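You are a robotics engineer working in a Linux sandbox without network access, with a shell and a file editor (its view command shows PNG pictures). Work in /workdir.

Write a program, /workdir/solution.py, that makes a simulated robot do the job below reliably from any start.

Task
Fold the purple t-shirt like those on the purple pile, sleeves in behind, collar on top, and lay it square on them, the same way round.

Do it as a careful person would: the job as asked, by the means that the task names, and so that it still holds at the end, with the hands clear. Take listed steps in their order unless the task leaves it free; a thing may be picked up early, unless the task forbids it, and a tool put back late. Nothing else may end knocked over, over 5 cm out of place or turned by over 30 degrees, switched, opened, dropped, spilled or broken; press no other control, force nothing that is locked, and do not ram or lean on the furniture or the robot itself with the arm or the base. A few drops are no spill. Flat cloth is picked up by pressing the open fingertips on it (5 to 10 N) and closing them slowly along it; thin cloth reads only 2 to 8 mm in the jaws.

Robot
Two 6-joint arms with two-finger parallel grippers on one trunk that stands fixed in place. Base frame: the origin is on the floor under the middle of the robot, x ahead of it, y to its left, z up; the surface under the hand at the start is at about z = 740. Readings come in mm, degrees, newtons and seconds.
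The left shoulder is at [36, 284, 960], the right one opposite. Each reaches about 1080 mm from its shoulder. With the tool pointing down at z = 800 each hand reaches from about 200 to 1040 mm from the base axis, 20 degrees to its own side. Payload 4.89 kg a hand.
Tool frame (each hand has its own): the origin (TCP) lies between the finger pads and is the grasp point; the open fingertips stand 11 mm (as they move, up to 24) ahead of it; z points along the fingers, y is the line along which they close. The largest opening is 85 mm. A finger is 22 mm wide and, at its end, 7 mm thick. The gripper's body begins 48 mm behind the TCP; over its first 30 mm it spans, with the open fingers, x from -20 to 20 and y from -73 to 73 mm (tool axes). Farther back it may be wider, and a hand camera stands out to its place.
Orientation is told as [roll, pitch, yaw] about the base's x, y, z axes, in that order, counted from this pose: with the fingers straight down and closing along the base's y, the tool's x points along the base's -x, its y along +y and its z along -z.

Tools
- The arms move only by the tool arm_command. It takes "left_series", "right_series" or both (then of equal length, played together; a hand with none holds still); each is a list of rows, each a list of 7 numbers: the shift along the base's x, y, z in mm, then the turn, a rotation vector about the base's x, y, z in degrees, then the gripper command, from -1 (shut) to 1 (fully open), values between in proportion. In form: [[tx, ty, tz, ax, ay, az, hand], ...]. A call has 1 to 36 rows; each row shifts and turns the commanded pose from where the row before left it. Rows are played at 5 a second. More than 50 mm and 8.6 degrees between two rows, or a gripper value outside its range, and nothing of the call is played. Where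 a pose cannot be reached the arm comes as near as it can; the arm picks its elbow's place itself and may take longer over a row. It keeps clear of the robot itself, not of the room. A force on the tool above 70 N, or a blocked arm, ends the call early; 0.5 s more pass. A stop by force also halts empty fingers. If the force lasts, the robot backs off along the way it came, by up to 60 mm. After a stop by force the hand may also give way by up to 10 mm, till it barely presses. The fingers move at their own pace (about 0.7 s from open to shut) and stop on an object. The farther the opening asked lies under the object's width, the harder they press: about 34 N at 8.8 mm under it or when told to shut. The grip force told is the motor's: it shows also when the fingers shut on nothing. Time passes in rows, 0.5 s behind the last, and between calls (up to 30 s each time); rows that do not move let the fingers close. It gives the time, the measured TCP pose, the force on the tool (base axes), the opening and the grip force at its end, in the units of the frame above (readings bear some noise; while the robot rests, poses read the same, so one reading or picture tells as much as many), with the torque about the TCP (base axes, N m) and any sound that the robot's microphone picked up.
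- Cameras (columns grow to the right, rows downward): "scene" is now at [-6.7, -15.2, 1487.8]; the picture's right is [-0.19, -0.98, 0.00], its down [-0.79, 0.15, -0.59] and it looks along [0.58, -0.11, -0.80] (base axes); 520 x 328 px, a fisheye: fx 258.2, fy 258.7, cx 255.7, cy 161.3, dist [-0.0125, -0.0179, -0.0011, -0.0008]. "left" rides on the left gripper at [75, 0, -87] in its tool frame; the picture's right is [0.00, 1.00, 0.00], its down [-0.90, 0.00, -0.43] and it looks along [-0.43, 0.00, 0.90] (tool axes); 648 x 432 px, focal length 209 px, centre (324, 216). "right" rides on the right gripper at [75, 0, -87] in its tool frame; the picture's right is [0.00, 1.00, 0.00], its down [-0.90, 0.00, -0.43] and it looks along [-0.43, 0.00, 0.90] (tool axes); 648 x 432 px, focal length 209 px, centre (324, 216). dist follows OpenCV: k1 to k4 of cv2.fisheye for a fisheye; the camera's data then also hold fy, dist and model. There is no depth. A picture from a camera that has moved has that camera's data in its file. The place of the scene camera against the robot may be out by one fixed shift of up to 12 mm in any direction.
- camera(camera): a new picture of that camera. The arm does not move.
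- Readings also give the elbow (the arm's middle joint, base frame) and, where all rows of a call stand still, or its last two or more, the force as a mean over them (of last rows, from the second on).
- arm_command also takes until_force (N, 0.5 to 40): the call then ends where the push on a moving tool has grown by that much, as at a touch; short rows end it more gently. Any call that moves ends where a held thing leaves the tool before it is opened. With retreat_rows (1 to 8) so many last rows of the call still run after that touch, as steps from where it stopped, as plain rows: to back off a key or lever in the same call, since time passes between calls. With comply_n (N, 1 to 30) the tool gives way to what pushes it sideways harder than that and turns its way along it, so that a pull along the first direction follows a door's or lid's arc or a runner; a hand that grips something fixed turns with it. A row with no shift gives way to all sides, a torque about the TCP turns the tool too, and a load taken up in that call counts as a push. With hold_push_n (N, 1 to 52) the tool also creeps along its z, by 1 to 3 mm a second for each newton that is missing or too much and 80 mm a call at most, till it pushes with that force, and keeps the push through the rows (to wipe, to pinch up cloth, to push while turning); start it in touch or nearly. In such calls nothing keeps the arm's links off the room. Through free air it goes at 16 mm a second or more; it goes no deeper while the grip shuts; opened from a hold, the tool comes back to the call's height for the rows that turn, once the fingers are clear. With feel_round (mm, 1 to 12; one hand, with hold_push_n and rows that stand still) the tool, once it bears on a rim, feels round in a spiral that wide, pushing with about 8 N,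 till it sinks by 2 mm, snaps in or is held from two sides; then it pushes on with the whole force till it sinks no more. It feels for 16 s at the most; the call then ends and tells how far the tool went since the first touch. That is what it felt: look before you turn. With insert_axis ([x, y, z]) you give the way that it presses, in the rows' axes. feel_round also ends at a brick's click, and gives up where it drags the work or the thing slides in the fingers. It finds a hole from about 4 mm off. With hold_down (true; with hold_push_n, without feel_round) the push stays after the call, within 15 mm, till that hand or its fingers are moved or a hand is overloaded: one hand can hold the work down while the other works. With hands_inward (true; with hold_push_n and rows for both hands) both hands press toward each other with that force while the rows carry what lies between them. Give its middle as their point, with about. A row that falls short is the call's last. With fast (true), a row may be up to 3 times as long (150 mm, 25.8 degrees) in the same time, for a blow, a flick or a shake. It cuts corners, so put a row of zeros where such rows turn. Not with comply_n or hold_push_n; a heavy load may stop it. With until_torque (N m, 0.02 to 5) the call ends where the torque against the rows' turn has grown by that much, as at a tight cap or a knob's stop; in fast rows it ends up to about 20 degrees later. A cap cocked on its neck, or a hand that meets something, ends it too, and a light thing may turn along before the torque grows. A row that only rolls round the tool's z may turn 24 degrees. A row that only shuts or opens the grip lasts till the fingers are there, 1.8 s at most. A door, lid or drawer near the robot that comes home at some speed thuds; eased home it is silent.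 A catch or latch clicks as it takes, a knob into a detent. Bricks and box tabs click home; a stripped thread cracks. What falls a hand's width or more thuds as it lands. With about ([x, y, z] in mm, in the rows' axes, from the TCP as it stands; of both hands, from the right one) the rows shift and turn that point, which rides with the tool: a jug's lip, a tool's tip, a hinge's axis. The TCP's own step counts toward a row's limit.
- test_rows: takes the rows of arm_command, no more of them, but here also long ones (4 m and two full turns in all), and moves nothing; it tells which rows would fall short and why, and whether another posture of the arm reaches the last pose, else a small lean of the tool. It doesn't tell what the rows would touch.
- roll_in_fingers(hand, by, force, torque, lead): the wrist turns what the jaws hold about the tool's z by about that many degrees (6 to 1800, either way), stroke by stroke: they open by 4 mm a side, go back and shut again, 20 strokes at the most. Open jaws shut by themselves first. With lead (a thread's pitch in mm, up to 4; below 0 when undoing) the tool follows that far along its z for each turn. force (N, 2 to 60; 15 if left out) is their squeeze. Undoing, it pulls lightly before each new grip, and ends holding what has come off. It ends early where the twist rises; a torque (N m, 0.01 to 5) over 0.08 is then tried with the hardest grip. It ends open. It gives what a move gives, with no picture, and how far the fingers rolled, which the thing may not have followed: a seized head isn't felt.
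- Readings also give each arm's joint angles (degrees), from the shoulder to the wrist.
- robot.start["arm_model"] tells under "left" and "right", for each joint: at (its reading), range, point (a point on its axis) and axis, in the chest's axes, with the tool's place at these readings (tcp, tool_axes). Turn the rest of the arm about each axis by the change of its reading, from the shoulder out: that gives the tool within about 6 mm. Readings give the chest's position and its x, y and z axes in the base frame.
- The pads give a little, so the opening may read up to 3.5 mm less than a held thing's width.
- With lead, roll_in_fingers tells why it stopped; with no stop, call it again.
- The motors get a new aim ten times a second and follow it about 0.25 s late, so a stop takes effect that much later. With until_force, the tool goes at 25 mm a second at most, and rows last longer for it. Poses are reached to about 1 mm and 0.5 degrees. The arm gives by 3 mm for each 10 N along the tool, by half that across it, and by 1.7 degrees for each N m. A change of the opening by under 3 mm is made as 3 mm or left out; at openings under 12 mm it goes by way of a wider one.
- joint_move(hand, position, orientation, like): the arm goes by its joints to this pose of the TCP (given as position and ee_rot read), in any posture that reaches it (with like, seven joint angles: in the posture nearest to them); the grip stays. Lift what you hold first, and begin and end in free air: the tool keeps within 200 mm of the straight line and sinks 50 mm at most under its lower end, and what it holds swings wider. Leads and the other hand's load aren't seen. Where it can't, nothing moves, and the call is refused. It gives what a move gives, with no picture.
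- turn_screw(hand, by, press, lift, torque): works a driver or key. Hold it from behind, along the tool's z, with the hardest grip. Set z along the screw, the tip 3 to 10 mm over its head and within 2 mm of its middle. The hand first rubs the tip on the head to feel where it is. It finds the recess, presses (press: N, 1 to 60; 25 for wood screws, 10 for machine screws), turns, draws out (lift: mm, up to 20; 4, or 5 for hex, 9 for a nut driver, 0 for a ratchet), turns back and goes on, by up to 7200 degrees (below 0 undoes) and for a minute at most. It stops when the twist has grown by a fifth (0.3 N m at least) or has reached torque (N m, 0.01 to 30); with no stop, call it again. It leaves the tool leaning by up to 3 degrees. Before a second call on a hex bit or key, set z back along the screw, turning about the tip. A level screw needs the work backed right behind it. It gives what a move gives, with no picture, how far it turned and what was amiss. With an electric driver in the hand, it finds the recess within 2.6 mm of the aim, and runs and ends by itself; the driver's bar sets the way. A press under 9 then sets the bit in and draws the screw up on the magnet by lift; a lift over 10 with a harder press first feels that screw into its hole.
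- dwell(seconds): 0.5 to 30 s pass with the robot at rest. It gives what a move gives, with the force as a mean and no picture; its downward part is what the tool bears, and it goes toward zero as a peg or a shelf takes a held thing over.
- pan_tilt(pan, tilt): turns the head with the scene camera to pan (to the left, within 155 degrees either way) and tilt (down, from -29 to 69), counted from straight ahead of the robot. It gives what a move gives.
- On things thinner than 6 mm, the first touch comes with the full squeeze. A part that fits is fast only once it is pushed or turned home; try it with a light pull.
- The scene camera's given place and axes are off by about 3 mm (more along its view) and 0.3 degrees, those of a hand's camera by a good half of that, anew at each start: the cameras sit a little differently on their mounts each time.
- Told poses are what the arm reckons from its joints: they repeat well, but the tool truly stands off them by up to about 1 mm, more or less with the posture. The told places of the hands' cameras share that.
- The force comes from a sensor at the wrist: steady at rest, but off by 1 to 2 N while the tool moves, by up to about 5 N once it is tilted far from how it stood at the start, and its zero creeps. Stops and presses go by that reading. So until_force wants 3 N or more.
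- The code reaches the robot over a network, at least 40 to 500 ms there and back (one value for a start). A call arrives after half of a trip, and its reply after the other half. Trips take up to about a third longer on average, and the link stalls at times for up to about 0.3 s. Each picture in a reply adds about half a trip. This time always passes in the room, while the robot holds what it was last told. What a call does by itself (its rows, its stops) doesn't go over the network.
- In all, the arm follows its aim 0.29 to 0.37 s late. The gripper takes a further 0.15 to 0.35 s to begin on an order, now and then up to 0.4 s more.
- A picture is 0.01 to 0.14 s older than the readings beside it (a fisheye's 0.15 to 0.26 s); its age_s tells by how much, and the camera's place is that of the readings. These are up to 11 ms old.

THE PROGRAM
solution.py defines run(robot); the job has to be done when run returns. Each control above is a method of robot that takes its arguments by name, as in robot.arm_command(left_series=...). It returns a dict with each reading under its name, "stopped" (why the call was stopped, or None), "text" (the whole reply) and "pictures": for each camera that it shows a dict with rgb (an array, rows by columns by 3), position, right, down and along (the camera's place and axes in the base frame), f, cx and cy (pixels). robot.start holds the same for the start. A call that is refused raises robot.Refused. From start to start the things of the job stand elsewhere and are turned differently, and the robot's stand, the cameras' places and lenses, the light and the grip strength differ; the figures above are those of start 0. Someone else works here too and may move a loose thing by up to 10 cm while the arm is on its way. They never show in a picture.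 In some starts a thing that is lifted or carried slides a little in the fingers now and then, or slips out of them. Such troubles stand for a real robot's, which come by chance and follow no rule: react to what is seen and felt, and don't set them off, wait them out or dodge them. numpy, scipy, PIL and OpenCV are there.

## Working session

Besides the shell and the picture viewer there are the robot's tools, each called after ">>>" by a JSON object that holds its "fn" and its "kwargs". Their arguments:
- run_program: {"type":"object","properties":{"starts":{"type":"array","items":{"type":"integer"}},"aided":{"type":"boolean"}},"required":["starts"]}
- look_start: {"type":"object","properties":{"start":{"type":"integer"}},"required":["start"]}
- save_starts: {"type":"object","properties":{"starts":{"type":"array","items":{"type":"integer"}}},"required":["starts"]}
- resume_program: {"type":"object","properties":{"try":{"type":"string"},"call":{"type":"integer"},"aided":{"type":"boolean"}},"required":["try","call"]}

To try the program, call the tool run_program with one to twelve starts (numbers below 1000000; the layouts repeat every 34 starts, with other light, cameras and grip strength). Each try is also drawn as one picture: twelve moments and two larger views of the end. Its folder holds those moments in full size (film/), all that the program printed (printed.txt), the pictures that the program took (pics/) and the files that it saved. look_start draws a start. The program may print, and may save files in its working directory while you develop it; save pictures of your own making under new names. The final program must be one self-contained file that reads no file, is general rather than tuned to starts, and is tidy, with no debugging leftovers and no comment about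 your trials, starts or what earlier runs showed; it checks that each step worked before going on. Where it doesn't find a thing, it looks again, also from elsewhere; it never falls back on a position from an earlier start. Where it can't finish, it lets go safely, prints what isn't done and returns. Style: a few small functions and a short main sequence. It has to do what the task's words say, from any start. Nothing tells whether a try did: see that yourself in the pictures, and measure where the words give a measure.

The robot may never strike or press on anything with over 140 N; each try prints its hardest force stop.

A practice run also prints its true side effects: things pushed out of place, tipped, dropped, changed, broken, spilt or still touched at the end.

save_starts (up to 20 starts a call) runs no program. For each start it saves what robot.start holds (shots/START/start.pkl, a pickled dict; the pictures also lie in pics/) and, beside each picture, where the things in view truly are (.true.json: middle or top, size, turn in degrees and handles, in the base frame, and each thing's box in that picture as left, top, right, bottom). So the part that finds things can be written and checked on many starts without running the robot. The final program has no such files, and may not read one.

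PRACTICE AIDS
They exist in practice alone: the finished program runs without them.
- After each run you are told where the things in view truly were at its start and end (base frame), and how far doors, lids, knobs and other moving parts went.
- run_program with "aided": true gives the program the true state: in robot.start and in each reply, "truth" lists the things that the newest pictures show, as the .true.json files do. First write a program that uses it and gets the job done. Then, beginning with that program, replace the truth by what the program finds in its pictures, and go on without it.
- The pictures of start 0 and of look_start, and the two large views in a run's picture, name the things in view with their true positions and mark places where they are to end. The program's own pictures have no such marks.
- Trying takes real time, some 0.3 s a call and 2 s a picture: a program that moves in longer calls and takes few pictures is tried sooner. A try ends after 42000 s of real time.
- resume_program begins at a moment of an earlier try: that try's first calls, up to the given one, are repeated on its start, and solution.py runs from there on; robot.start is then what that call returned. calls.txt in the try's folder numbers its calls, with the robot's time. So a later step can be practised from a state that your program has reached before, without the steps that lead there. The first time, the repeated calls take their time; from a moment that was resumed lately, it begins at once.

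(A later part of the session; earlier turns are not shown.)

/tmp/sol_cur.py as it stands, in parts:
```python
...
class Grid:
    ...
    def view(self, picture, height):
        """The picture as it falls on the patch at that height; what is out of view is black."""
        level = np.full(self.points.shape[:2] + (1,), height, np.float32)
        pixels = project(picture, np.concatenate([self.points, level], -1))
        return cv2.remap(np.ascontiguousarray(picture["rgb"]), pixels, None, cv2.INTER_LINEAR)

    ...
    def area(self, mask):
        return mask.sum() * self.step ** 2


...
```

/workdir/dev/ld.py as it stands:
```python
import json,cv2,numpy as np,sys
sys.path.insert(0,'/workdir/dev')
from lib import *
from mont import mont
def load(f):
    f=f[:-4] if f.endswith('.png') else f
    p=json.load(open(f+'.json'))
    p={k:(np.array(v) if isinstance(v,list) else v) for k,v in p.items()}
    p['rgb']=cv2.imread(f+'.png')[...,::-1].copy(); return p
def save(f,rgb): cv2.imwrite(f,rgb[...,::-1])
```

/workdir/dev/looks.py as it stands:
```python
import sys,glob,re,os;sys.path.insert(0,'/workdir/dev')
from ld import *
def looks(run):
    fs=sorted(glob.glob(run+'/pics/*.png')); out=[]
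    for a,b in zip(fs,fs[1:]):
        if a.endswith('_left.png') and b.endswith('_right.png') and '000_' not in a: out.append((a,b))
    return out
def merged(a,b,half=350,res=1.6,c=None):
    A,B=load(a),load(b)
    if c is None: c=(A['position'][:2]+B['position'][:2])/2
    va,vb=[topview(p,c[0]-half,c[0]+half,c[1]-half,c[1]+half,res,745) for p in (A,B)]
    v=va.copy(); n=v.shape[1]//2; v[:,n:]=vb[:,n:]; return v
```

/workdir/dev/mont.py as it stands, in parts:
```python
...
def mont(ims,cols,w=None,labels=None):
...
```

View /tmp/m.png

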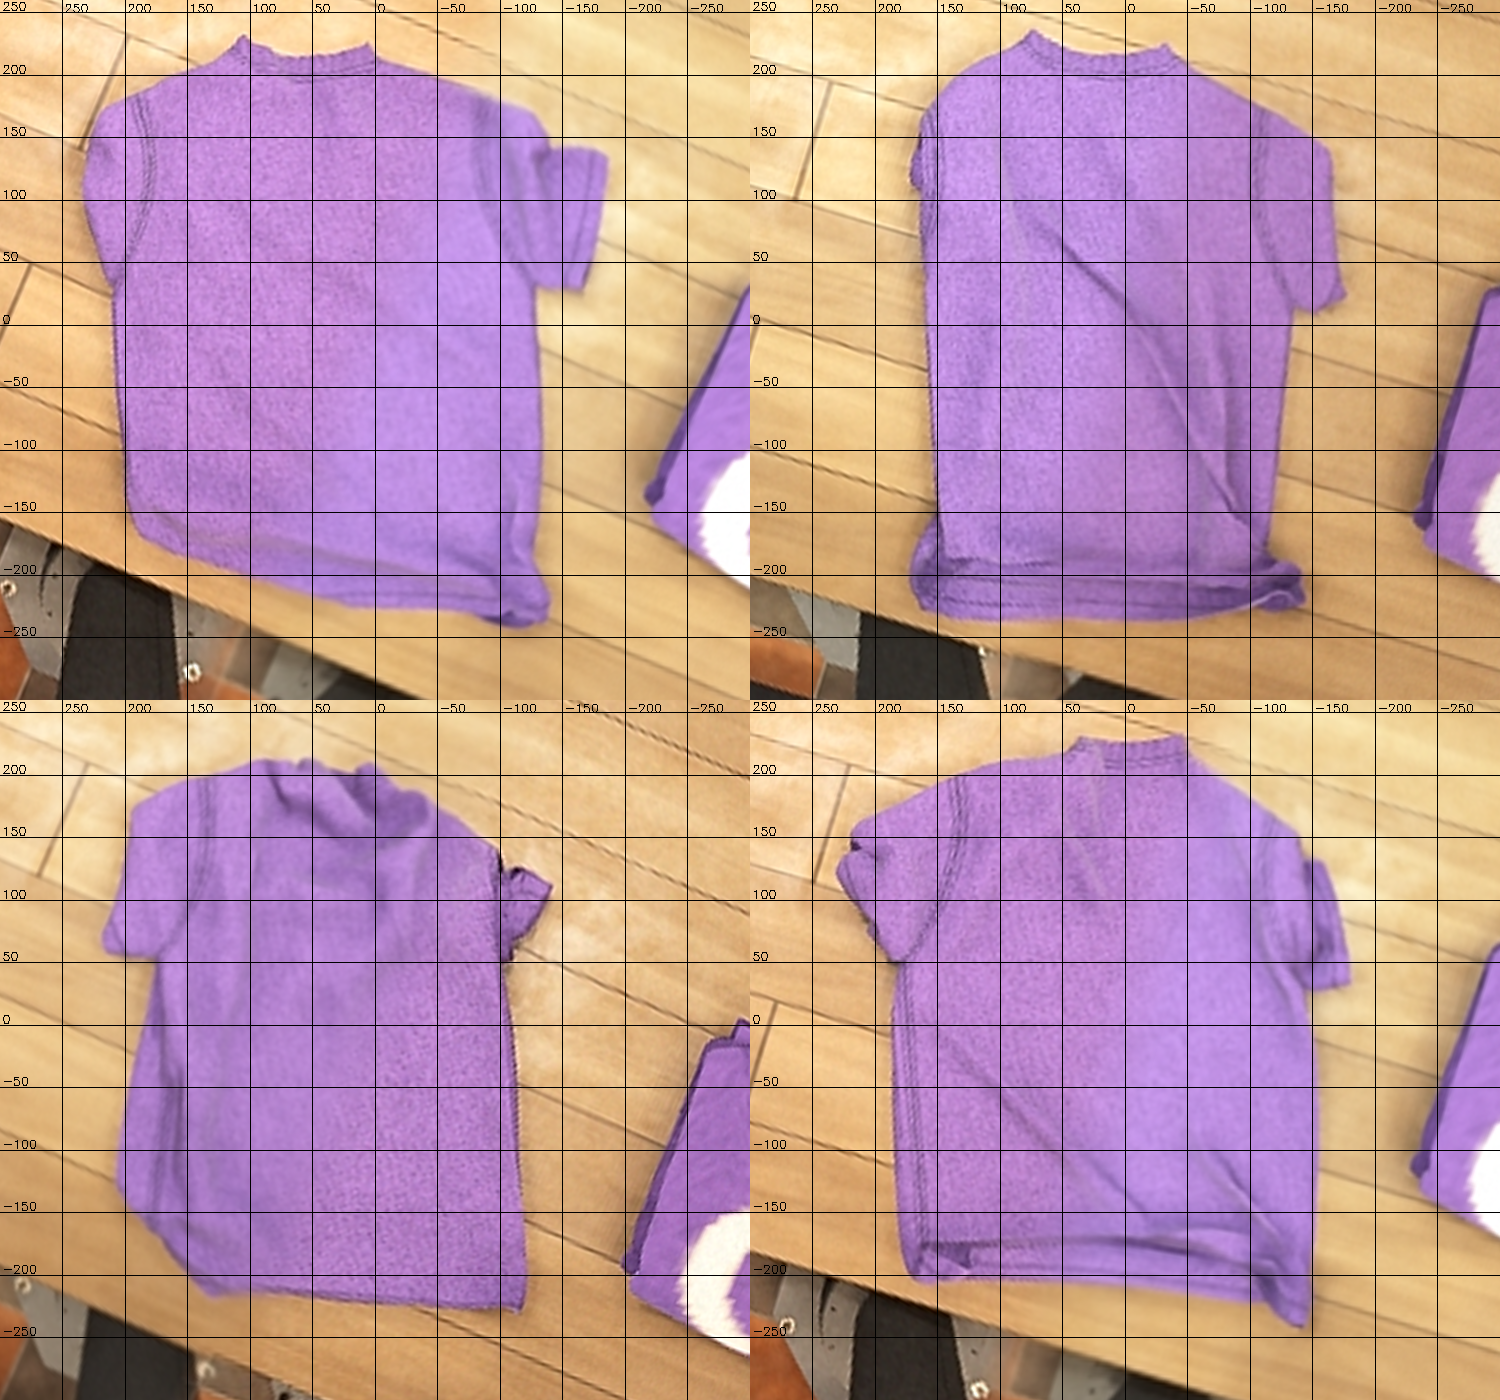

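```bash
mkdir -p /workdir/mock && cd /workdir/mock && cat > jit.py <<'E'
"""Tiny Python-subset -> x86-64 (AVX) compiler. All variables are global and live in one arena. Floats are 4-wide."""
import ast, ctypes, mmap, struct, numpy as np
IR=[0,1,2,6,7,8,9,10,11]
class Jit:
    def __init__(s,size=96<<20):
        s.buf=mmap.mmap(-1,size,flags=mmap.MAP_PRIVATE|mmap.MAP_ANONYMOUS); s.mem=np.frombuffer(s.buf,np.uint8); s.base=s.mem.ctypes.data; s.top=0
        s.arr={}; s.var={}; s.const={}; s.code=bytearray(); s.fn={}; s.fix=[]; s.lab={}; s.nl=0; s.A={}
    def alloc(s,n):
        o=s.top; s.top=(o+n+15)//16*16; assert s.top<len(s.mem); return o
    def array(s,name,kind,n):
        o=s.alloc(n*(16 if kind=='v' else 4)+64); s.arr[name]=(kind,o)
        a=s.mem[o:o+n*(16 if kind=='v' else 4)].view(np.int32 if kind=='i' else np.float32)
        s.A[name]=a.reshape(n,4) if kind=='v' else a; return s.A[name]
    def decl(s,name,t):
        if name not in s.var: s.var[name]=(t,s.alloc(16))
        assert s.var[name][0]==t,(name,t); return s.var[name][1]
    def set(s,**kw):
        for k,v in kw.items():
            t=s.var[k][0] if k in s.var else ('i' if isinstance(v,(int,np.integer)) else 'v'); o=s.decl(k,t)
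            if t=='i': s.mem[o:o+8].view(np.int64)[0]=v
            elif np.ndim(v)==0: s.mem[o:o+16].view(np.float32)[:]=v
            else: s.mem[o:o+16].view(np.float32)[:]=[*v,0]
    def get(s,k):
        t,o=s.var[k]; return int(s.mem[o:o+8].view(np.int64)[0]) if t=='i' else s.mem[o:o+16].view(np.float32).copy()
    def cst(s,raw):
        if raw not in s.const: o=s.alloc(16); s.mem[o:o+16]=np.frombuffer(raw,np.uint8); s.const[raw]=o
        return ('m',s.const[raw],None,0)
    def e(s,*b): s.code+=bytes(b)
    def modrm(s,r,rm):
        if isinstance(rm,int): return 0,rm>>3,bytes([0xC0|(r&7)<<3|rm&7])
        _,d,ix,sc=rm
        if ix is None: return 0,0,bytes([0x80|(r&7)<<3|3])+struct.pack('<i',d)
        return ix>>3,0,bytes([0x84|(r&7)<<3,sc<<6|(ix&7)<<3|3])+struct.pack('<i',d)
    def op(s,o,r,rm,w=1):
        x,b,m=s.modrm(r,rm); s.e(0x40|w<<3|(r>>3)<<2|x<<1|b,*o); s.code+=m
    def vx(s,o,r,v,rm,pp=0,mm=1,w=0,imm=None):
        x,b,m=s.modrm(r,rm); s.e(0xC4,(~(r>>3)&1)<<7|(~x&1)<<6|(~b&1)<<5|mm,w<<7|(~v&15)<<3|pp,o); s.code+=m
        if imm is not None: s.e(imm)
    def new(s): s.nl+=1; return s.nl
    def here(s,l): s.lab[l]=len(s.code)
    def jmp(s,l,cc=None):
        s.e(0xE9) if cc is None else s.e(0xE8) if cc=='call' else s.e(0x0F,0x80|cc)
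        s.fix.append((len(s.code),l)); s.e(0,0,0,0)
    def ty(s,n):
        if isinstance(n,ast.Constant): return 'i' if isinstance(n.value,int) else 'v'
        if isinstance(n,ast.Name): return s.var[n.id][0]
        if isinstance(n,ast.Subscript): return 'i' if s.arr[n.value.id][0]=='i' else 'v'
        if isinstance(n,ast.UnaryOp): return s.ty(n.operand)
        if isinstance(n,ast.BinOp): return 'i' if s.ty(n.left)==s.ty(n.right)=='i' and not isinstance(n.op,ast.Div) else 'v'
        if isinstance(n,ast.Call):
            if n.func.id in('int','gt'): return 'i'
            if n.func.id in('min','max'): return 'i' if all(s.ty(a)=='i' for a in n.args) else 'v'
        return 'v'
    def addr(s,n,i,f):
        k,o=s.arr[n.value.id]; ix=n.slice; sz=16 if k=='v' else 4
        if isinstance(ix,ast.Constant): return ('m',o+sz*ix.value,None,0)
        if isinstance(ix,ast.BinOp) and isinstance(ix.op,ast.Add) and isinstance(ix.right,ast.Constant): o+=sz*ix.right.value; ix=ix.left
        s.iv(ix,i,f); r=IR[i]
        if k=='v': s.op([0x01],r,r); return ('m',o,r,3)
        return ('m',o,r,2)
    def irm(s,n,i,f):
        if isinstance(n,ast.Name): assert s.ty(n)=='i',n.id; return ('m',s.var[n.id][1],None,0)
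        s.iv(n,i,f); return IR[i]
    def iv(s,n,i,f):
        r=IR[i]; assert s.ty(n)=='i',ast.dump(n)
        if isinstance(n,ast.Constant): s.op([0xC7],0,r); s.code+=struct.pack('<i',n.value)
        elif isinstance(n,ast.Name): s.op([0x8B],r,s.irm(n,i,f))
        elif isinstance(n,ast.Subscript): s.op([0x63],r,s.addr(n,i,f))
        elif isinstance(n,ast.UnaryOp): s.iv(n.operand,i,f); s.op([0xF7],3,r)
        elif isinstance(n,ast.BinOp):
            s.iv(n.left,i,f)
            if isinstance(n.op,(ast.LShift,ast.RShift)): s.op([0xC1],4 if isinstance(n.op,ast.LShift) else 7,r); s.e(n.right.value); return
            s.op({ast.Add:[3],ast.Sub:[0x2B],ast.Mult:[0x0F,0xAF],ast.BitAnd:[0x23],ast.BitOr:[0x0B],ast.BitXor:[0x33]}[type(n.op)],r,s.irm(n.right,i+1,f))
        elif n.func.id=='int': s.fv(n.args[0],i,f); s.vx(0x08,f,0,f,1,3,imm=9); s.vx(0x2C,r,0,f,2,w=1)
        elif n.func.id=='gt':
            s.fv(n.args[0],i,f); s.vx(0xC2,f,f,s.frm(n.args[1],i,f+1),imm=14); s.vx(0x50,r,0,f); s.op([0x83],4,r); s.e(7)
        else:
            s.iv(n.args[0],i,f)
            for a in n.args[1:]:
                m=s.irm(a,i+1,f); s.op([0x3B],r,m); s.op([0x0F,0x4F if n.func.id=='min' else 0x4C],r,m)
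    def frm(s,n,i,f):
        if isinstance(n,ast.Constant): return s.cst(struct.pack('<4f',*[n.value]*4))
        if s.ty(n)=='v':
            if isinstance(n,ast.Name): return ('m',s.var[n.id][1],None,0)
            if isinstance(n,ast.Subscript) and s.arr[n.value.id][0]=='v': return s.addr(n,i,f)
        s.fv(n,i,f); return f
    def fv(s,n,i,f):
        if isinstance(n,ast.Constant): s.vx(0x10,f,0,s.frm(n,i,f))
        elif s.ty(n)=='i': s.iv(n,i,f); s.vx(0x57,f,f,f); s.vx(0x2A,f,f,IR[i],2,w=1); s.vx(0xC6,f,f,f,imm=0)
        elif isinstance(n,ast.Name): s.vx(0x10,f,0,s.frm(n,i,f))
        elif isinstance(n,ast.Subscript):
            m=s.addr(n,i,f); s.vx(0x10,f,0,m) if s.arr[n.value.id][0]=='v' else s.vx(0x18,f,0,m,1,2)
        elif isinstance(n,ast.Attribute): s.vx(0x04,f,0,s.frm(n.value,i,f),1,3,imm={'x':0,'y':0x55,'z':0xAA,'w':0xFF}[n.attr])
        elif isinstance(n,ast.UnaryOp): s.fv(n.operand,i,f); s.vx(0x57,f,f,s.cst(b'\0\0\0\x80'*4))
        elif isinstance(n,ast.BinOp):
            s.fv(n.left,i,f); s.vx({ast.Add:0x58,ast.Sub:0x5C,ast.Mult:0x59,ast.Div:0x5E}[type(n.op)],f,f,s.frm(n.right,i,f+1))
        else:
            k,a=n.func.id,n.args; s.fv(a[0],i,f)
            if k=='sqrt': s.vx(0x51,f,0,f)
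            elif k=='abs': s.vx(0x54,f,f,s.cst(b'\xff\xff\xff\x7f'*4))
            elif k in('min','max'):
                for b in a[1:]: s.vx(0x5D if k=='min' else 0x5F,f,f,s.frm(b,i,f+1))
            elif k in('dot','norm','sq'):
                s.vx(0x59,f,f,s.frm(a[1],i,f+1) if k=='dot' else f)
                s.vx(0xC6,f+1,f,f,imm=0x55); s.vx(0xC6,f+2,f,f,imm=0xAA); s.vx(0xC6,f,f,f,imm=0); s.vx(0x58,f+1,f+1,f+2); s.vx(0x58,f,f,f+1)
                if k=='norm': s.vx(0x51,f,0,f)
            elif k=='cross':
                s.fv(a[1],i,f+1); s.vx(0xC6,f+2,f+1,f+1,imm=0xC9); s.vx(0x59,f+2,f+2,f); s.vx(0xC6,f,f,f,imm=0xC9); s.vx(0x59,f,f,f+1); s.vx(0x5C,f,f+2,f); s.vx(0xC6,f,f,f,imm=0xC9)
            elif k=='vec':
                for j,b in enumerate(a[1:]): s.vx(0x0C,f,f,s.frm(b,i,f+1),1,3,imm=2<<j)
                if len(a)==3: s.vx(0x0C,f,f,s.cst(bytes(16)),1,3,imm=8)
            else: raise NameError(k)
    def cond(s,n,l,want):
        if isinstance(n,ast.UnaryOp) and isinstance(n.op,ast.Not): return s.cond(n.operand,l,not want)
        if isinstance(n,ast.BoolOp):
            if isinstance(n.op,ast.Or)==want:
                for v in n.values: s.cond(v,l,want)
            else:
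                k=s.new()
                for v in n.values[:-1]: s.cond(v,k,not want)
                s.cond(n.values[-1],l,want); s.here(k)
            return
        if not isinstance(n,ast.Compare): n=ast.Compare(n,[ast.NotEq()],[ast.Constant(0)])
        a,b,o=n.left,n.comparators[0],type(n.ops[0])
        if s.ty(a)==s.ty(b)=='i': s.iv(a,0,0); s.op([0x3B],0,s.irm(b,1,0)); cc={ast.Lt:12,ast.GtE:13,ast.LtE:14,ast.Gt:15,ast.Eq:4,ast.NotEq:5}[o]
        else: s.fv(a,0,0); s.vx(0x2F,0,0,s.frm(b,0,1)); cc={ast.Lt:2,ast.GtE:3,ast.LtE:6,ast.Gt:7,ast.Eq:4,ast.NotEq:5}[o]
        s.jmp(l,cc if want else cc^1)
    def assign(s,t,v):
        if isinstance(t,ast.Name):
            k=s.var[t.id][0] if t.id in s.var else s.ty(v)
            s.iv(v,0,0) if k=='i' else s.fv(v,0,0)
            m=('m',s.decl(t.id,k),None,0); s.op([0x89],0,m) if k=='i' else s.vx(0x11,0,0,m)
        else:
            k=s.arr[t.value.id][0]
            if k=='i': s.iv(v,0,0); s.op([0x89],0,s.addr(t,1,0),0)
            else: s.fv(v,0,0); s.vx(0x11,0,0,s.addr(t,0,1),0 if k=='v' else 2)
    def block(s,body,loop):
        for n in body:
            try: s.stmt(n,loop)
            except (KeyError,AssertionError) as x: raise RuntimeError('line %d: %r'%(n.lineno,x))
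    def stmt(s,n,loop):
        if isinstance(n,ast.Assign): s.assign(n.targets[0],n.value)
        elif isinstance(n,ast.AugAssign): s.assign(n.target,ast.BinOp(n.target,n.op,n.value))
        elif isinstance(n,ast.If):
            a,b=s.new(),s.new(); s.cond(n.test,a,False); s.block(n.body,loop)
            if n.orelse: s.jmp(b)
            s.here(a); s.block(n.orelse,loop); s.here(b)
        elif isinstance(n,ast.While):
            a,b=s.new(),s.new(); s.here(a); s.cond(n.test,b,False); s.block(n.body,(a,b)); s.jmp(a); s.here(b)
        elif isinstance(n,ast.For):
            g=n.iter.args; lo,hi,st=(ast.Constant(0),g[0],ast.Constant(1)) if len(g)==1 else (*g,ast.Constant(1))[:3]
            end=ast.Name('_e%d'%s.new()); s.assign(end,hi); s.assign(n.target,lo)
            a,b,c,t=s.new(),s.new(),s.new(),s.new(); s.jmp(t); s.here(a); s.block(n.body,(c,b)); s.here(c)
            s.assign(n.target,ast.BinOp(n.target,ast.Add(),st)); s.here(t); s.cond(ast.Compare(n.target,[ast.Lt()],[end]),a,True); s.here(b)
        elif isinstance(n,ast.Continue): s.jmp(loop[0])
        elif isinstance(n,ast.Break): s.jmp(loop[1])
        elif isinstance(n,ast.Return): s.e(0xC3)
        elif isinstance(n,ast.Expr): s.jmp(n.value.func.id,'call')
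        else: raise TypeError(n)
    def compile(s,src):
        ent={}
        for d in ast.parse(src).body:
            ent[d.name]=len(s.code)
            s.e(0x53,0x48,0xBB); s.code+=struct.pack('<Q',s.base)
            s.e(0x0F,0xAE,0x5C,0x24,0xF8, 0x8B,0x44,0x24,0xF8, 0x50, 0x0D,0x40,0x80,0,0, 0x89,0x44,0x24,0xF8, 0x0F,0xAE,0x54,0x24,0xF8)
            s.jmp(d.name,'call'); s.e(0x0F,0xAE,0x14,0x24,0x58,0x5B,0xC3)
            s.here(d.name); s.block(d.body,None); s.e(0xC3)
        for p,l in s.fix: s.code[p:p+4]=struct.pack('<i',s.lab[l]-p-4)
        s.exe=mmap.mmap(-1,len(s.code),flags=mmap.MAP_PRIVATE|mmap.MAP_ANONYMOUS,prot=7); s.exe.write(bytes(s.code))
        a=ctypes.addressof(ctypes.c_char.from_buffer(s.exe))
        for k,o in ent.items(): setattr(s,k,ctypes.CFUNCTYPE(None)(a+o))
if __name__=='__main__':
    import time
    j=Jit(); X=j.array('X','v',1000); Y=j.array('Y','v',1000); F=j.array('F','f',1000); I=j.array('I','i',1000); X[:,:3]=np.random.randn(1000,3)*3; j.set(n=999)
    j.compile('''
def f():
  for r in range(1000):
    for i in range(n):
        a=X[i]; b=X[i+1]
        Y[i]=cross(a,b)/norm(a)+vec(1,2,i)
        F[i]=max(dot(a,b),-1)+abs(a.y)
        if a.x>0 and not b.z<1 or i==3: I[i]=int(a.y)*2-min(i,5)
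        else: I[i]=gt(a,b)
''')
    t=time.time(); j.f(); print(time.time()-t)
    a,b=X[:-1,:3],X[1:,:3]; i=np.arange(999)
    print(abs(Y[:-1,:3]-np.cross(a,b)/np.linalg.norm(a,axis=1)[:,None]-np.c_[i*0+1,i*0+2,i]).max(),abs(F[:-1]-np.maximum((a*b).sum(1),-1)-abs(a[:,1])).max())
    print((I[:-1]==np.where((a[:,0]>0)&(b[:,2]>=1)|(i==3),np.floor(a[:,1])*2-np.minimum(i,5),(a>b)@[1,2,4])).all())
E
python3 jit.py; lscpu | grep -E "Model name|MHz|^CPU\(s\)"
```

```text
0.008415460586547852
3.0517578125e-05 5.722046e-06
Truebash: lscpu: command not found
```

```bash
cd /workdir; cat > /tmp/v3.py <<'E'
import sys;sys.path.insert(0,'/workdir/dev')
from looks import *
import glob
ims=[];lab=[]
for s in (31,18,24,17,22,30):
    fs=sorted(glob.glob('runs/007_start%d/pics/*_scene.png'%s))
    for k in (2,4,5):
        im=cv2.imread(fs[k]); ims.append(im[:260,110:410]); lab.append('%d %s'%(s,fs[k][-13:]))
cv2.imwrite('/tmp/m.png',mont(ims,6,300,lab))
E
python3 /tmp/v3.py; cat runs/007_start31/calls.txt | head -30 | cut -c1-200
```

```text
1 1.5 s pan_tilt
2 5.0 s arm_command
3 5.2 s camera
4 5.5 s camera
5 8.9 s arm_command
6 13.0 s arm_command
7 19.4 s arm_command
8 23.4 s arm_command
9 27.1 s arm_command
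10 30.6 s arm_command
11 30.9 s camera
12 31.1 s camera
13 34.9 s arm_command
14 41.4 s arm_command
15 44.4 s arm_command
16 46.6 s arm_command
17 48.9 s arm_command
18 49.1 s camera
19 53.8 s arm_command
20 55.5 s arm_command
21 57.0 s arm_command
22 61.3 s arm_command
23 61.5 s camera
24 61.8 s camera
25 62.1 s camera
26 67.6 s arm_command
27 74.1 s arm_command
28 77.7 s arm_command
29 80.2 s arm_command
30 82.5 s arm_command
```

View /tmp/m.png

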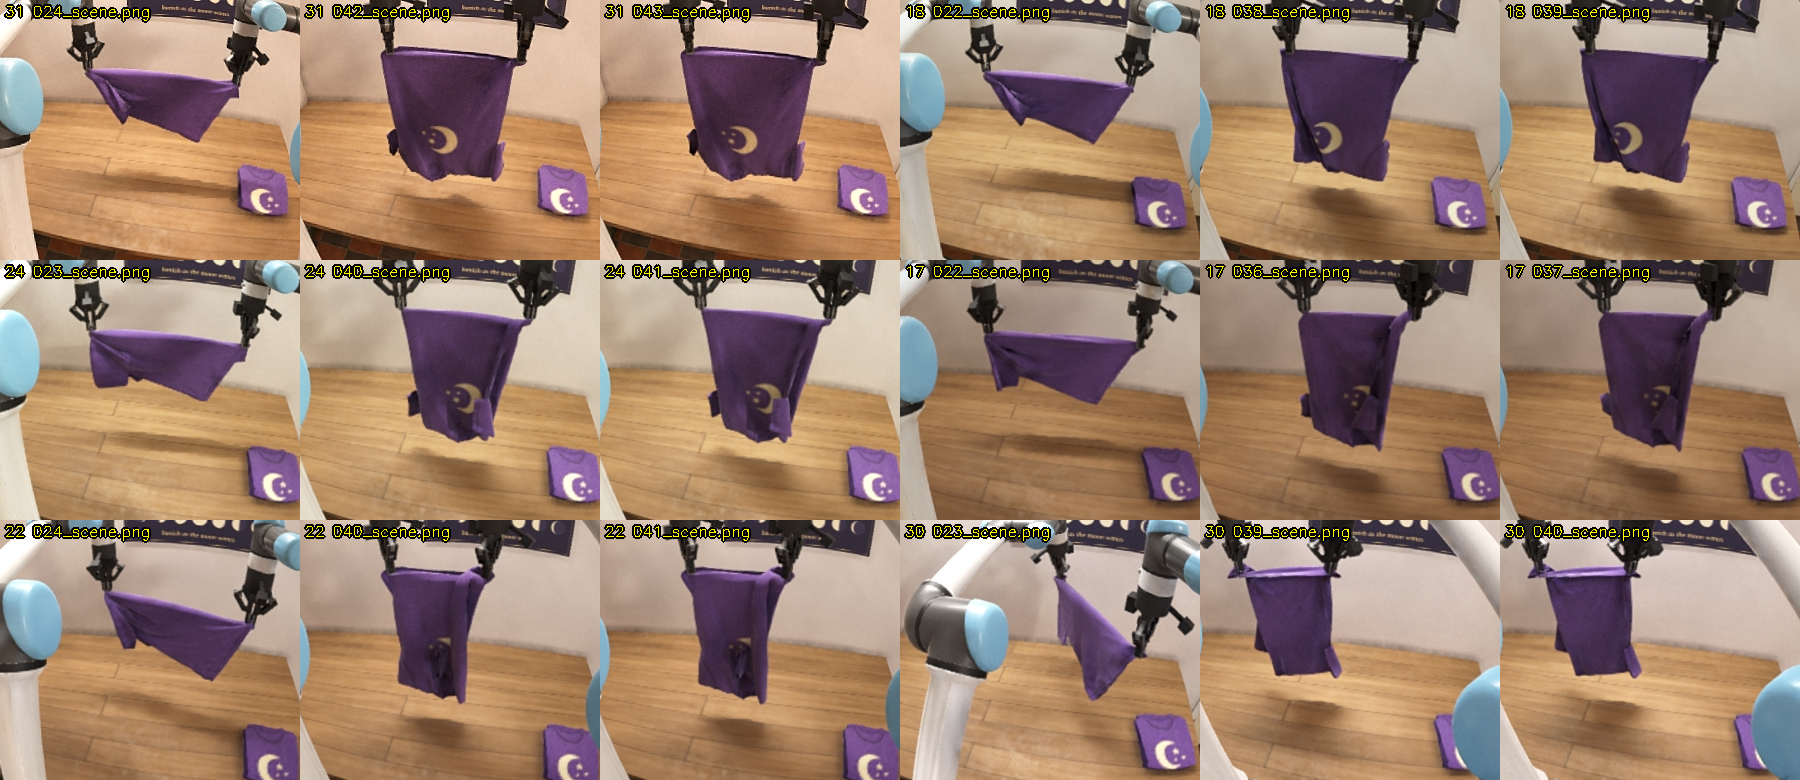

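```bash
cd /workdir/mock && cat > cloth.py <<'E'
import numpy as np, cv2
from scipy.spatial import Delaunay
from jit import Jit
SRC='''
def bend():
    for i in range(nv): FB[i]=vec(0,0,-9810.0)
    for k in range(nh):
        q=k*4
        i0=H[q]; i1=H[q+1]; i2=H[q+2]; i3=H[q+3]
        a=X[i0]; e=X[i1]-a; b=X[i2]-a; c=X[i3]-a
        n1=cross(e,b); n2=cross(c,e)
        e2=sq(e); el=sqrt(e2); s1=sq(n1)+1.0; s2=sq(n2)+1.0
        nn=sqrt(s1*s2)
        cs=dot(n1,n2)/nn
        sn=dot(cross(n1,n2),e)/(nn*el)
        th=sn*sqrt(2.0/(1.0001+cs))
        if cs<-0.7:
            th=1.84
            if sn*HA[k]<0:
                if cs<-0.9: sn=-sn
            if sn<0: th=-1.84
        HA[k]=th
        d=th-HR[k]
        d=min(max(d,-yieldang),yieldang)
        HR[k]=th-d
        m=HK[k]*(kb*min(max(th,-thmax),thmax)+kf*d)
        u1=n1*(m*el/max(s1,smin)); u2=n2*(m*el/max(s2,smin))
        t1=dot(b,e)/e2; t2=dot(c,e)/e2
        FB[i2]+=u1; FB[i3]+=u2
        w=u1*t1+u2*t2
        FB[i1]-=w; FB[i0]-=u1+u2-w
    for k in range(nt):
        q=k*3
        i0=T[q]; i1=T[q+1]; i2=T[q+2]
        n1=cross(X[i1]-X[i0],X[i2]-X[i0])
        w=V[i0]+V[i1]+V[i2]
        m=dot(n1,w)/(norm(n1)+1.0)
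        w=n1*(m*min(air*(abs(m)+600.0),10.0)/(norm(n1)+1.0))
        FB[i0]-=w; FB[i1]-=w; FB[i2]-=w

def closest():
    ab=b-a; ac=c-a; ap=p-a
    d1=dot(ab,ap); d2=dot(ac,ap); g11=sq(ab); g12=dot(ab,ac); g22=sq(ac)
    det=g11*g22-g12*g12+0.001
    bu=(g22*d1-g12*d2)/det; bv=(g11*d2-g12*d1)/det

def addc():
    q=nc*4
    CI[q]=i0; CI[q+1]=i1; CI[q+2]=i2; CI[q+3]=i3
    CW[q]=w0; CW[q+1]=w1; CW[q+2]=w2; CW[q+3]=w3
    CN[nc]=n1; CS[nc]=1.0/(w0*w0+w1*w1+w2*w2+w3*w3)
    if nc<maxc: nc+=1

def broad():
    for i in range(nv): XB[i]=X[i]
    reach=thick+margin
    nvt=0; nee=0
    for i in range(16384): HEAD[i]=-1
    nn_=0
    for k in range(nt):
        q=k*3
        a=X[T[q]]; b=X[T[q+1]]; c=X[T[q+2]]
        lo=min(a,b,c)-reach; hi=max(a,b,c)+reach
        LO[k]=lo; HI[k]=hi
        lo=lo*icell; hi=hi*icell
        for cx in range(int(lo.x),int(hi.x)+1):
            for cy in range(int(lo.y),int(hi.y)+1):
                for cz in range(int(lo.z),int(hi.z)+1):
                    h=(cx&31)|((cy&31)<<5)|((cz&15)<<10)
                    if nn_<190000:
                        NI[nn_]=k; NX[nn_]=HEAD[h]; HEAD[h]=nn_; nn_+=1
    for i in range(nv):
        p=X[i]; lo=p*icell
        j=HEAD[(int(lo.x)&31)|((int(lo.y)&31)<<5)|((int(lo.z)&15)<<10)]
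        while j>=0:
            k=NI[j]; j=NX[j]
            if gt(LO[k],p)|gt(p,HI[k]): continue
            q=k*3
            i1=T[q]; i2=T[q+1]; i3=T[q+2]
            if i==i1 or i==i2 or i==i3: continue
            a=X[i1]; b=X[i2]; c=X[i3]
            closest()
            w=ap-ab*bu-ac*bv
            if sq(w)>reach*reach or min(bu,bv,1.0-bu-bv)<-slack: continue
            if nvt<39000:
                VT[nvt*2]=i; VT[nvt*2+1]=k; nvt+=1
    if useee==0: return
    for i in range(16384): HEAD[i]=-1
    nn_=0
    for k in range(ne):
        i0=E[k*2]; i1=E[k*2+1]
        a=X[i0]; b=X[i1]
        lo=min(a,b)-reach*0.5; hi=max(a,b)+reach*0.5
        LO[k]=lo; HI[k]=hi; MARK[k]=-1
        l2=lo*icell; h2=hi*icell
        ab=b-a; g11=sq(ab)
        for cx in range(int(l2.x),int(h2.x)+1):
            for cy in range(int(l2.y),int(h2.y)+1):
                for cz in range(int(l2.z),int(h2.z)+1):
                    h=(cx&31)|((cy&31)<<5)|((cz&15)<<10)
                    j=HEAD[h]
                    if nn_<190000:
                        NI[nn_]=k; NX[nn_]=j; HEAD[h]=nn_; nn_+=1
                    while j>=0:
                        k2=NI[j]; j=NX[j]
                        if gt(LO[k2],hi)|gt(lo,HI[k2]): continue
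                        if MARK[k2]==k: continue
                        MARK[k2]=k
                        i2=E[k2*2]; i3=E[k2*2+1]
                        if i2==i0 or i2==i1 or i3==i0 or i3==i1: continue
                        ap=X[i2]-a; ac=X[i2]-X[i3]
                        d1=dot(ab,ap); d2=dot(ac,ap); g12=dot(ab,ac); g22=sq(ac)
                        det=g11*g22-g12*g12+10.0
                        bu=(g22*d1-g12*d2)/det; bv=(g11*d2-g12*d1)/det
                        if min(bu,bv,1.0-bu,1.0-bv)<-slack: continue
                        if sq(ap-ab*bu-ac*bv)>reach*reach: continue
                        if nee<59000:
                            EE[nee*2]=k; EE[nee*2+1]=k2; nee+=1

def narrow():
    nc=0
    r2=(thick+near)*(thick+near)
    for j in range(nvt):
        i0=VT[j*2]; q=VT[j*2+1]*3
        i1=T[q]; i2=T[q+1]; i3=T[q+2]
        p=X[i0]; a=X[i1]; b=X[i2]; c=X[i3]
        closest()
        if min(bu,bv,1.0-bu-bv)<-0.03: continue
        w=ap-ab*bu-ac*bv; m=sq(w)
        if m>r2 or m<0.0001: continue
        if GHOST[i0]|GHOST[i1]|GHOST[i2]|GHOST[i3]: continue
        n1=w/sqrt(m); w0=1.0; w1=bu+bv-1.0; w2=-bu; w3=-bv
        m=dot(n1,XN[i0]+XN[i1]*w1+XN[i2]*w2+XN[i3]*w3)
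        if m<-0.2: n1=-n1
        addc()
    for j in range(nee):
        q=EE[j*2]*2; i0=E[q]; i1=E[q+1]
        q=EE[j*2+1]*2; i2=E[q]; i3=E[q+1]
        a=X[i0]; ab=X[i1]-a; ap=X[i2]-a; ac=X[i2]-X[i3]
        d1=dot(ab,ap); d2=dot(ac,ap); g11=sq(ab); g12=dot(ab,ac); g22=sq(ac)
        det=g11*g22-g12*g12+1.0
        if det<2000.0: continue
        bu=(g22*d1-g12*d2)/det; bv=(g11*d2-g12*d1)/det
        if min(bu,bv,1.0-bu,1.0-bv)<0.0: continue
        w=ab*bu+ac*bv-ap; m=sq(w)
        if m>r2 or m<0.0001: continue
        if GHOST[i0]|GHOST[i1]|GHOST[i2]|GHOST[i3]: continue
        n1=w/sqrt(m); w0=1.0-bu; w1=bu; w2=bv-1.0; w3=-bv
        m=dot(n1,XN[i0]*w0+XN[i1]*w1+XN[i2]*w2+XN[i3]*w3)
        if m<-0.2: n1=-n1
        addc()
    for i in range(nv): XN[i]=X[i]

def substep():
    for i in range(nv):
        a=X[i]; P[i]=a
        w=(V[i]+FB[i]*dt)*damp
        X[i]=a+w*dt
    for it in range(iters):
        for k in range(ne):
            q=k*2
            i0=E[q]; i1=E[q+1]
            a=X[i0]; b=X[i1]; e=b-a
            m=0.5-L0[k]/(2.0*norm(e)+0.001)
            w=e*max(m,m*soft,m+squash)
            X[i0]=a+w; X[i1]=b-w
        for k in range(na):
            q=k*3
            i0=AI[q]; i1=AI[q+1]; i2=AI[q+2]; b=AW[k]
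            w=A0[k]+(A1[k]-A0[k])*frac-X[i0]*b.x-X[i1]*b.y-X[i2]*b.z
            w=w*(b.w/sq(b))
            AF[k]+=w
            X[i0]+=w*b.x; X[i1]+=w*b.y; X[i2]+=w*b.z
    for k in range(nc):
        q=k*4
        i0=CI[q]; i1=CI[q+1]; i2=CI[q+2]; i3=CI[q+3]
        w0=CW[q]; w1=CW[q+1]; w2=CW[q+2]; w3=CW[q+3]
        e=X[i0]*w0+X[i1]*w1+X[i2]*w2+X[i3]*w3
        n1=CN[k]
        d=thick-dot(e,n1)
        if d<=0: continue
        e=e-(P[i0]*w0+P[i1]*w1+P[i2]*w2+P[i3]*w3)
        m=dot(e,n1)
        d=min(d,max(-m,0)+maxsep)
        e=e-n1*m
        w=(n1*d-e*min(muc*d/(norm(e)+0.000001),1.0))*CS[k]
        X[i0]+=w*w0; X[i1]+=w*w1; X[i2]+=w*w2; X[i3]+=w*w3
    for i in range(nv):
        a=X[i]; b=P[i]
        d=thick*0.5-a.z; n1=vec(0,0,1.0); m=mut
        if a.z<pileh+3.0:
            e=a-pilec; bu=dot(e,pileu); bv=dot(e,pilev)
            c=vec(abs(bu),abs(bv),a.z)-pileb
            w=max(c,0.0); el=norm(w)
            if 12.0-el>d:
                d=12.0-el; m=muc
                if el>0.001:
                    w=w/el
                    n1=pileu*(w.x*bu/(abs(bu)+0.001))+pilev*(w.y*bv/(abs(bv)+0.001))+vec(0,0,w.z)
        if d>0:
            e=a-b; e=e-n1*dot(e,n1)
            a=a+n1*d-e*min(m*d/(norm(e)+0.000001),1.0)
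            X[i]=a
        w=(a-b)/dt
        V[i]=w*min(1.0,3000.0/(norm(w)+1.0))

def advance():
    for k in range(na): AF[k]=vec(0,0,0)
    for sub in range(nsub):
        frac=(sub+1.0)/nsub
        if (sub&3)==0:
            bend()
            moved=0.0
            for i in range(nv): moved=max(moved,sq(X[i]-XB[i]))
            if moved>margin*margin*0.5:
                broad(); nbroad+=1
        if (sub&nmask)==0: narrow()
        substep()

def raster():
    for k in range(rn):
        q=k*3
        a=RX[q]; b=RX[q+1]; c=RX[q+2]
        if min(a.z,b.z,c.z)<=0: continue
        lo=min(a,b,c); hi=max(a,b,c)
        ab=b-a; ac=c-a
        det=ab.x*ac.y-ab.y*ac.x
        if abs(det)<0.0001: continue
        for cy in range(max(int(lo.y),0),min(int(hi.y)+2,rh)):
            for cx in range(max(int(lo.x),0),min(int(hi.x)+2,rw)):
                ap=vec(cx,cy,0)-a
                bu=(ap.x*ac.y-ap.y*ac.x)/det; bv=(ab.x*ap.y-ab.y*ap.x)/det
                if min(bu,bv,1.0-bu-bv)<-0.001: continue
                m=a.z+ab.z*bu+ac.z*bv
                h=cy*rw+cx
                if m>ZB[h]:
                    ZB[h]=m; ID[h]=k; UV[h]=vec(1.0-bu-bv,bu,bv)
'''
HALF=[(0,0),(0,169),(275,169),(256,210),(360,256),(415,135),(444,62),(460,50)]
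def outline(front):
    t=np.linspace(0,np.pi/2,6)[1:]
    neck=[(460-(48 if front else 18)*np.sin(a),50*np.cos(a)) for a in t]
    h=HALF+neck; return np.array(h+[(x,-y) for x,y in h[-2:0:-1]],float)
def mesh(h=21.0):
    def seg(a,b):
        a,b=np.array(a,float),np.array(b,float); n=max(1,round(np.linalg.norm(b-a)/h)); return [a+(b-a)*i/n for i in range(n+1)]
    pts=[];key={};tris=[];side=[];seam=set()
    def vid(p,s):
        k=(round(p[0],1),round(p[1],1))
        k=k+((0,) if k in seam else (s,))
        if k not in key: key[k]=len(pts); pts.append((p[0],p[1],k[2]))
        return key[k]
    for sg in (1,-1):
        for i in (1,2,4,5,6):
            for p in seg(HALF[i],HALF[i+1]): seam.add((round(p[0],1),round(sg*p[1],1)))
    for s in (1,-1):
        o=outline(s>0); b=np.array([p for a,c in zip(o,np.roll(o,-1,0)) for p in seg(a,c)[:-1]])
        ny=round(338/h); dy=338/ny; dx=275/round(275/h)
        g=np.array([(i*dx,j*dy-169) for i in range(1,40) for j in range(-10,ny+11)]); g+=np.random.RandomState(s+1).randn(*g.shape)*1.2
        oc=o.astype(np.float32); g=g[[cv2.pointPolygonTest(oc,tuple(map(float,p)),True)>0.55*h for p in g]]
        a=np.r_[b,g]
        for t in Delaunay(a).simplices:
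            q=a[t]; ar=(q[1,0]-q[0,0])*(q[2,1]-q[0,1])-(q[1,1]-q[0,1])*(q[2,0]-q[0,0])
            if cv2.pointPolygonTest(oc,tuple(map(float,q.mean(0))),True)<1 or abs(ar)<20: continue
            if ar*s<0: t=t[::-1]
            ids=[vid(a[i],s) for i in t]
            if all(pts[i][2]==0 for i in ids):
                m=vid(a[t].mean(0),s)
                for j in range(3): tris.append([ids[j],ids[(j+1)%3],m]); side.append(s)
            else: tris.append(ids); side.append(s)
    return np.array(pts),np.array(tris),np.array(side)
class Cloth:
    def __init__(s,h=21.0,blen=17.0,fric=0.0,seamk=0.15,**kw):
        s.uv,s.tri,s.side=mesh(h); j=s.j=Jit(); nv=len(s.uv); nt=len(s.tri)
        ed={}
        for k,t in enumerate(s.tri):
            for a in range(3): ed.setdefault(tuple(sorted((t[a],t[(a+1)%3]))),[]).append((k,t[a],t[(a+1)%3],t[(a+2)%3]))
        E=np.array(list(ed)); used=[set() for _ in range(nv)]; col=[]
        for a,b in E:
            c=0
            while c in used[a] or c in used[b]: c+=1
            used[a].add(c); used[b].add(c); col.append(c)
        E=E[np.argsort(col,kind='stable')]; s.edges=E
        H=[];HK=[]; U=s.uv[:,:2]; area=lambda t:abs(np.linalg.det(U[t[1:]]-U[t[0]]))/2; s.area=np.array([area(t) for t in s.tri]); av=s.area.sum()/nv
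        for e in map(tuple,E):
            v=ed[e]
            if len(v)!=2: continue
            H.append([v[0][1],v[0][2],v[0][3],v[1][3]])
            HK.append(min(np.sum((U[e[0]]-U[e[1]])**2)/(s.area[v[0][0]]+s.area[v[1][0]]),3)/av*(seamk if s.side[v[0][0]]!=s.side[v[1][0]] else 1))
        for n,k,c in [('X','v',nv),('P','v',nv),('V','v',nv),('FB','v',nv),('XB','v',nv),('XN','v',nv),('GHOST','i',nv),('T','i',nt*3),('E','i',len(E)*2),('L0','f',len(E)),('H','i',len(H)*4),('HK','f',len(H)),('HA','f',len(H)),('HR','f',len(H)),
            ('CI','i',120004),('CW','f',120004),('CN','v',30001),('CS','f',30001),('HEAD','i',16384),('NI','i',200000),('NX','i',200000),('LO','v',len(E)),('HI','v',len(E)),('MARK','i',len(E)),('VT','i',80000),('EE','i',120000),
            ('AI','i',3000),('AW','v',1000),('A0','v',1000),('A1','v',1000),('AF','v',1000),('RX','v',nt*3+300),('ZB','f',700000),('ID','i',700000),('UV','v',700000)]: j.array(n,k,c)
        A=s.A=j.A; A['T'][:]=s.tri.ravel(); A['E'][:]=E.ravel(); A['L0'][:]=np.linalg.norm(U[E[:,0]]-U[E[:,1]],axis=1); A['H'][:]=np.ravel(H); A['HK'][:]=HK
        s.X=A['X'][:,:3]; s.V=A['V'][:,:3]; kb=9810*blen**3; s.dt=kw.pop('dt',0.0005)
        par=dict(nv=nv,nt=nt,ne=len(E),nh=len(H),kb=kb,kf=kb*fric,yieldang=0.15,thmax=1.8,smin=(h*h*.5)**2,air=0.0004,thick=2.0,margin=4.0,near=1.5,slack=0.25,icell=1/24,useee=1,maxc=30000,nc=0,nvt=0,nee=0,na=0,dt=s.dt,damp=1-1.0*s.dt,iters=1,soft=0.02,squash=0.1,maxsep=0.03,muc=0.5,mut=0.5,
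                 pileh=41.0,pilec=(9e3,0,0),pileu=(1,0,0),pilev=(0,1,0),pileb=(122-11,107.5-11,30),nsub=40,nmask=7,nbroad=0,rn=0,rw=0,rh=0,frac=0.0)
        par.update(kw); j.set(**par); j.compile(SRC); s.thick=par['thick']
        f=lambda x,y:int(np.argmin(np.linalg.norm(U-(x,y),axis=1)))
        s.key=[f(0,169),f(0,-169),f(360,256),f(360,-256),f(442,0)]
    def put(s,X):
        s.X[:]=X; s.V[:]=0; s.A['XN'][:]=s.A['X']; s.A['XB'][:]=1e4; s.A['HR'][:]=0; s.A['HA'][:]=0
    def flat(s,c=(0,0),heading=0,up=1):
        a=np.radians(heading); u=np.array([np.cos(a),np.sin(a)]); v=np.array([-u[1],u[0]])*up
        s.put(np.c_[c+np.outer(s.uv[:,0]-230,u)+np.outer(s.uv[:,1],v),s.thick*(1.2+0.6*up*s.uv[:,2])])
    def run(s,t):
        for _ in range(int(round(t/(40*s.dt)))): s.j.advance()
    def draw(s,px,w,h):
        """px: (nv,3) pixel x, y, nearness (>0). returns triangle id image, barycentrics, nearness."""
        A=s.A; n=len(s.tri); A['RX'][:n*3,:3]=px[s.tri.ravel()]; A['ZB'][:w*h]=0; A['ID'][:w*h]=-1; s.j.set(rn=n,rw=w,rh=h); s.j.raster()
        return A['ID'][:w*h].reshape(h,w).copy(),A['UV'][:w*h,:3].reshape(h,w,3).copy(),A['ZB'][:w*h].reshape(h,w).copy()
    def paint(s,ids,bar,light=(0.3,0.35,0.88),debug=False):
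        m=ids>=0; t=s.tri[ids[m]]; b=bar[m]; X=s.X; fn=np.cross(X[s.tri[:,1]]-X[s.tri[:,0]],X[s.tri[:,2]]-X[s.tri[:,0]]); fn/=np.linalg.norm(fn,axis=1)[:,None]+1e-6
        vn=np.zeros((2,len(X),3)); sd=(s.side>0)*1
        for k in range(3): np.add.at(vn,(sd,s.tri[:,k]),fn)
        n=(vn[sd[ids[m]][:,None],t]*b[...,None]).sum(1); n/=np.linalg.norm(n,axis=1)[:,None]+1e-6
        uv=(s.uv[t,:2]*b[...,None]).sum(1); front=s.side[ids[m]]>0
        col=np.tile(np.array([165.,110,205]),(len(uv),1))
        if debug:
            col[~front]=(120,130,205); col[(np.abs(uv[:,1])>150)&(uv[:,0]>250)]*=(1.3,1,.7); col[(np.abs(np.abs(uv[:,1])-107)<2)|(np.abs(uv[:,0]-230)<2)]*=.7; col[uv[:,0]<10]=(60,180,80); col[(np.hypot(uv[:,0]-460,uv[:,1]*.8)<58)&(uv[:,0]>np.where(front,400,430))]=(230,200,40)
        d=uv-(300,0); moon=front&(((np.hypot(*d.T)<48)&(np.hypot(d[:,0]-5,d[:,1]+20)>38))|(np.hypot(d[:,0]-8,d[:,1]+22)<9)|(np.hypot(d[:,0]+12,d[:,1]+45)<6))
        col[moon]=(245,240,225)
        return m,col*(0.45+0.55*np.abs(n@light))[:,None]
    def view(s,c,half=330,res=1.6,el=90,az=0,zc=0):
        a,e=np.radians(az),np.radians(el); f=np.array([np.cos(a)*np.cos(e),np.sin(a)*np.cos(e),-np.sin(e)]); r=np.array([np.sin(a),-np.cos(a),0]); d=np.cross(f,r)
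        n=int(2*half/res); q=s.X-(*c,zc); ids,bar,z=s.draw(np.c_[q@r/res+n/2,q@d/res+n/2,3000-q@f],n,n)
        im=np.zeros((n,n,3))+(225,190,140); m,col=s.paint(ids,bar,debug=True); im[m]=col
        z=np.where(m,z,z[m].min()-3 if m.any() else 0); ao=np.clip((cv2.GaussianBlur(z,(0,0),2.0)-z)/5,0,0.6); im*=1-ao[...,None]
        return np.clip(im,0,255).astype(np.uint8)[...,::-1].copy()
if __name__=='__main__':
    import time,sys; sys.path.insert(0,'../dev'); from mont import mont
    ims=[]
    for bl in (10,14,18,24):
        c=Cloth(blen=bl); print(len(c.uv),len(c.tri)); c.flat(); t=time.time(); c.run(1); print('flat',time.time()-t,[c.j.get(k) for k in('nc','nvt','nee','nbroad')],np.abs(c.V).max(),c.X[:,2].max()); ims.append(c.view((0,0)))
        X=c.X.copy(); c.put(np.c_[X[:,2]*1+X[:,0]*.2+10*np.sin(X[:,1]/50),X[:,1],X[:,0]+300]); t=time.time(); c.run(2); print('drop',time.time()-t,[c.j.get(k) for k in('nc','nvt','nee','nbroad')],np.abs(c.V).max(),c.X[:,2].max()); ims.append(c.view((0,0)))
    cv2.imwrite('/tmp/m.png',mont(ims,4))
E
python3 cloth.py
```

```text
Traceback (most recent call last):
  File "/workdir/mock/jit.py", line 139, in block
    try: s.stmt(n,loop)
         ~~~~~~^^^^^^^^
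  File "/workdir/mock/jit.py", line 142, in stmt
    if isinstance(n,ast.Assign): s.assign(n.targets[0],n.value)
                                 ~~~~~~~~^^^^^^^^^^^^^^^^^^^^^^
  File "/workdir/mock/jit.py", line 130, in assign
    k=s.var[t.id][0] if t.id in s.var else s.ty(v)
                                           ~~~~^^^
  File "/workdir/mock/jit.py", line 49, in ty
    if isinstance(n,ast.BinOp): return 'i' if s.ty(n.left)==s.ty(n.right)=='i' and not isinstance(n.op,ast.Div) else 'v'
                                              ~~~~^^^^^^^^
  File "/workdir/mock/jit.py", line 46, in ty
    if isinstance(n,ast.Name): return s.var[n.id][0]
                                      ~~~~~^^^^^^
KeyError: 'p'

During handling of the above exception, another exception occurred:

Traceback (most recent call last):
  File "/workdir/mock/cloth.py", line 333, in <module>
    c=Cloth(blen=bl); print(len(c.uv),len(c.tri)); c.flat(); t=time.time(); c.run(1); print('flat',time.time()-t,[c.j.get(k) for k in('nc','nvt','nee','nbroad')],np.abs(c.V).max(),c.X[:,2].max()); ims.append(c.view((0,0)))
  File "/workdir/mock/cloth.py", line 297, in __init__
    par.update(kw); j.set(**par); j.compile(SRC); s.thick=par['thick']
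                                  ~~~~~~~~~^^^^^
  File "/workdir/mock/jit.py", line 167, in compile
    s.here(d.name); s.block(d.body,None); s.e(0xC3)
                    ~~~~~~~^^^^^^^^^^^^^
  File "/workdir/mock/jit.py", line 140, in block
    except (KeyError,AssertionError) as x: raise RuntimeError('line %d: %r'%(n.lineno,x))
                                           ^^^^^^^^^^^^^^^^^^^^^^^^^^^^^^^^^^^^^^^^^^^^^^
RuntimeError: line 39: KeyError('p')
```

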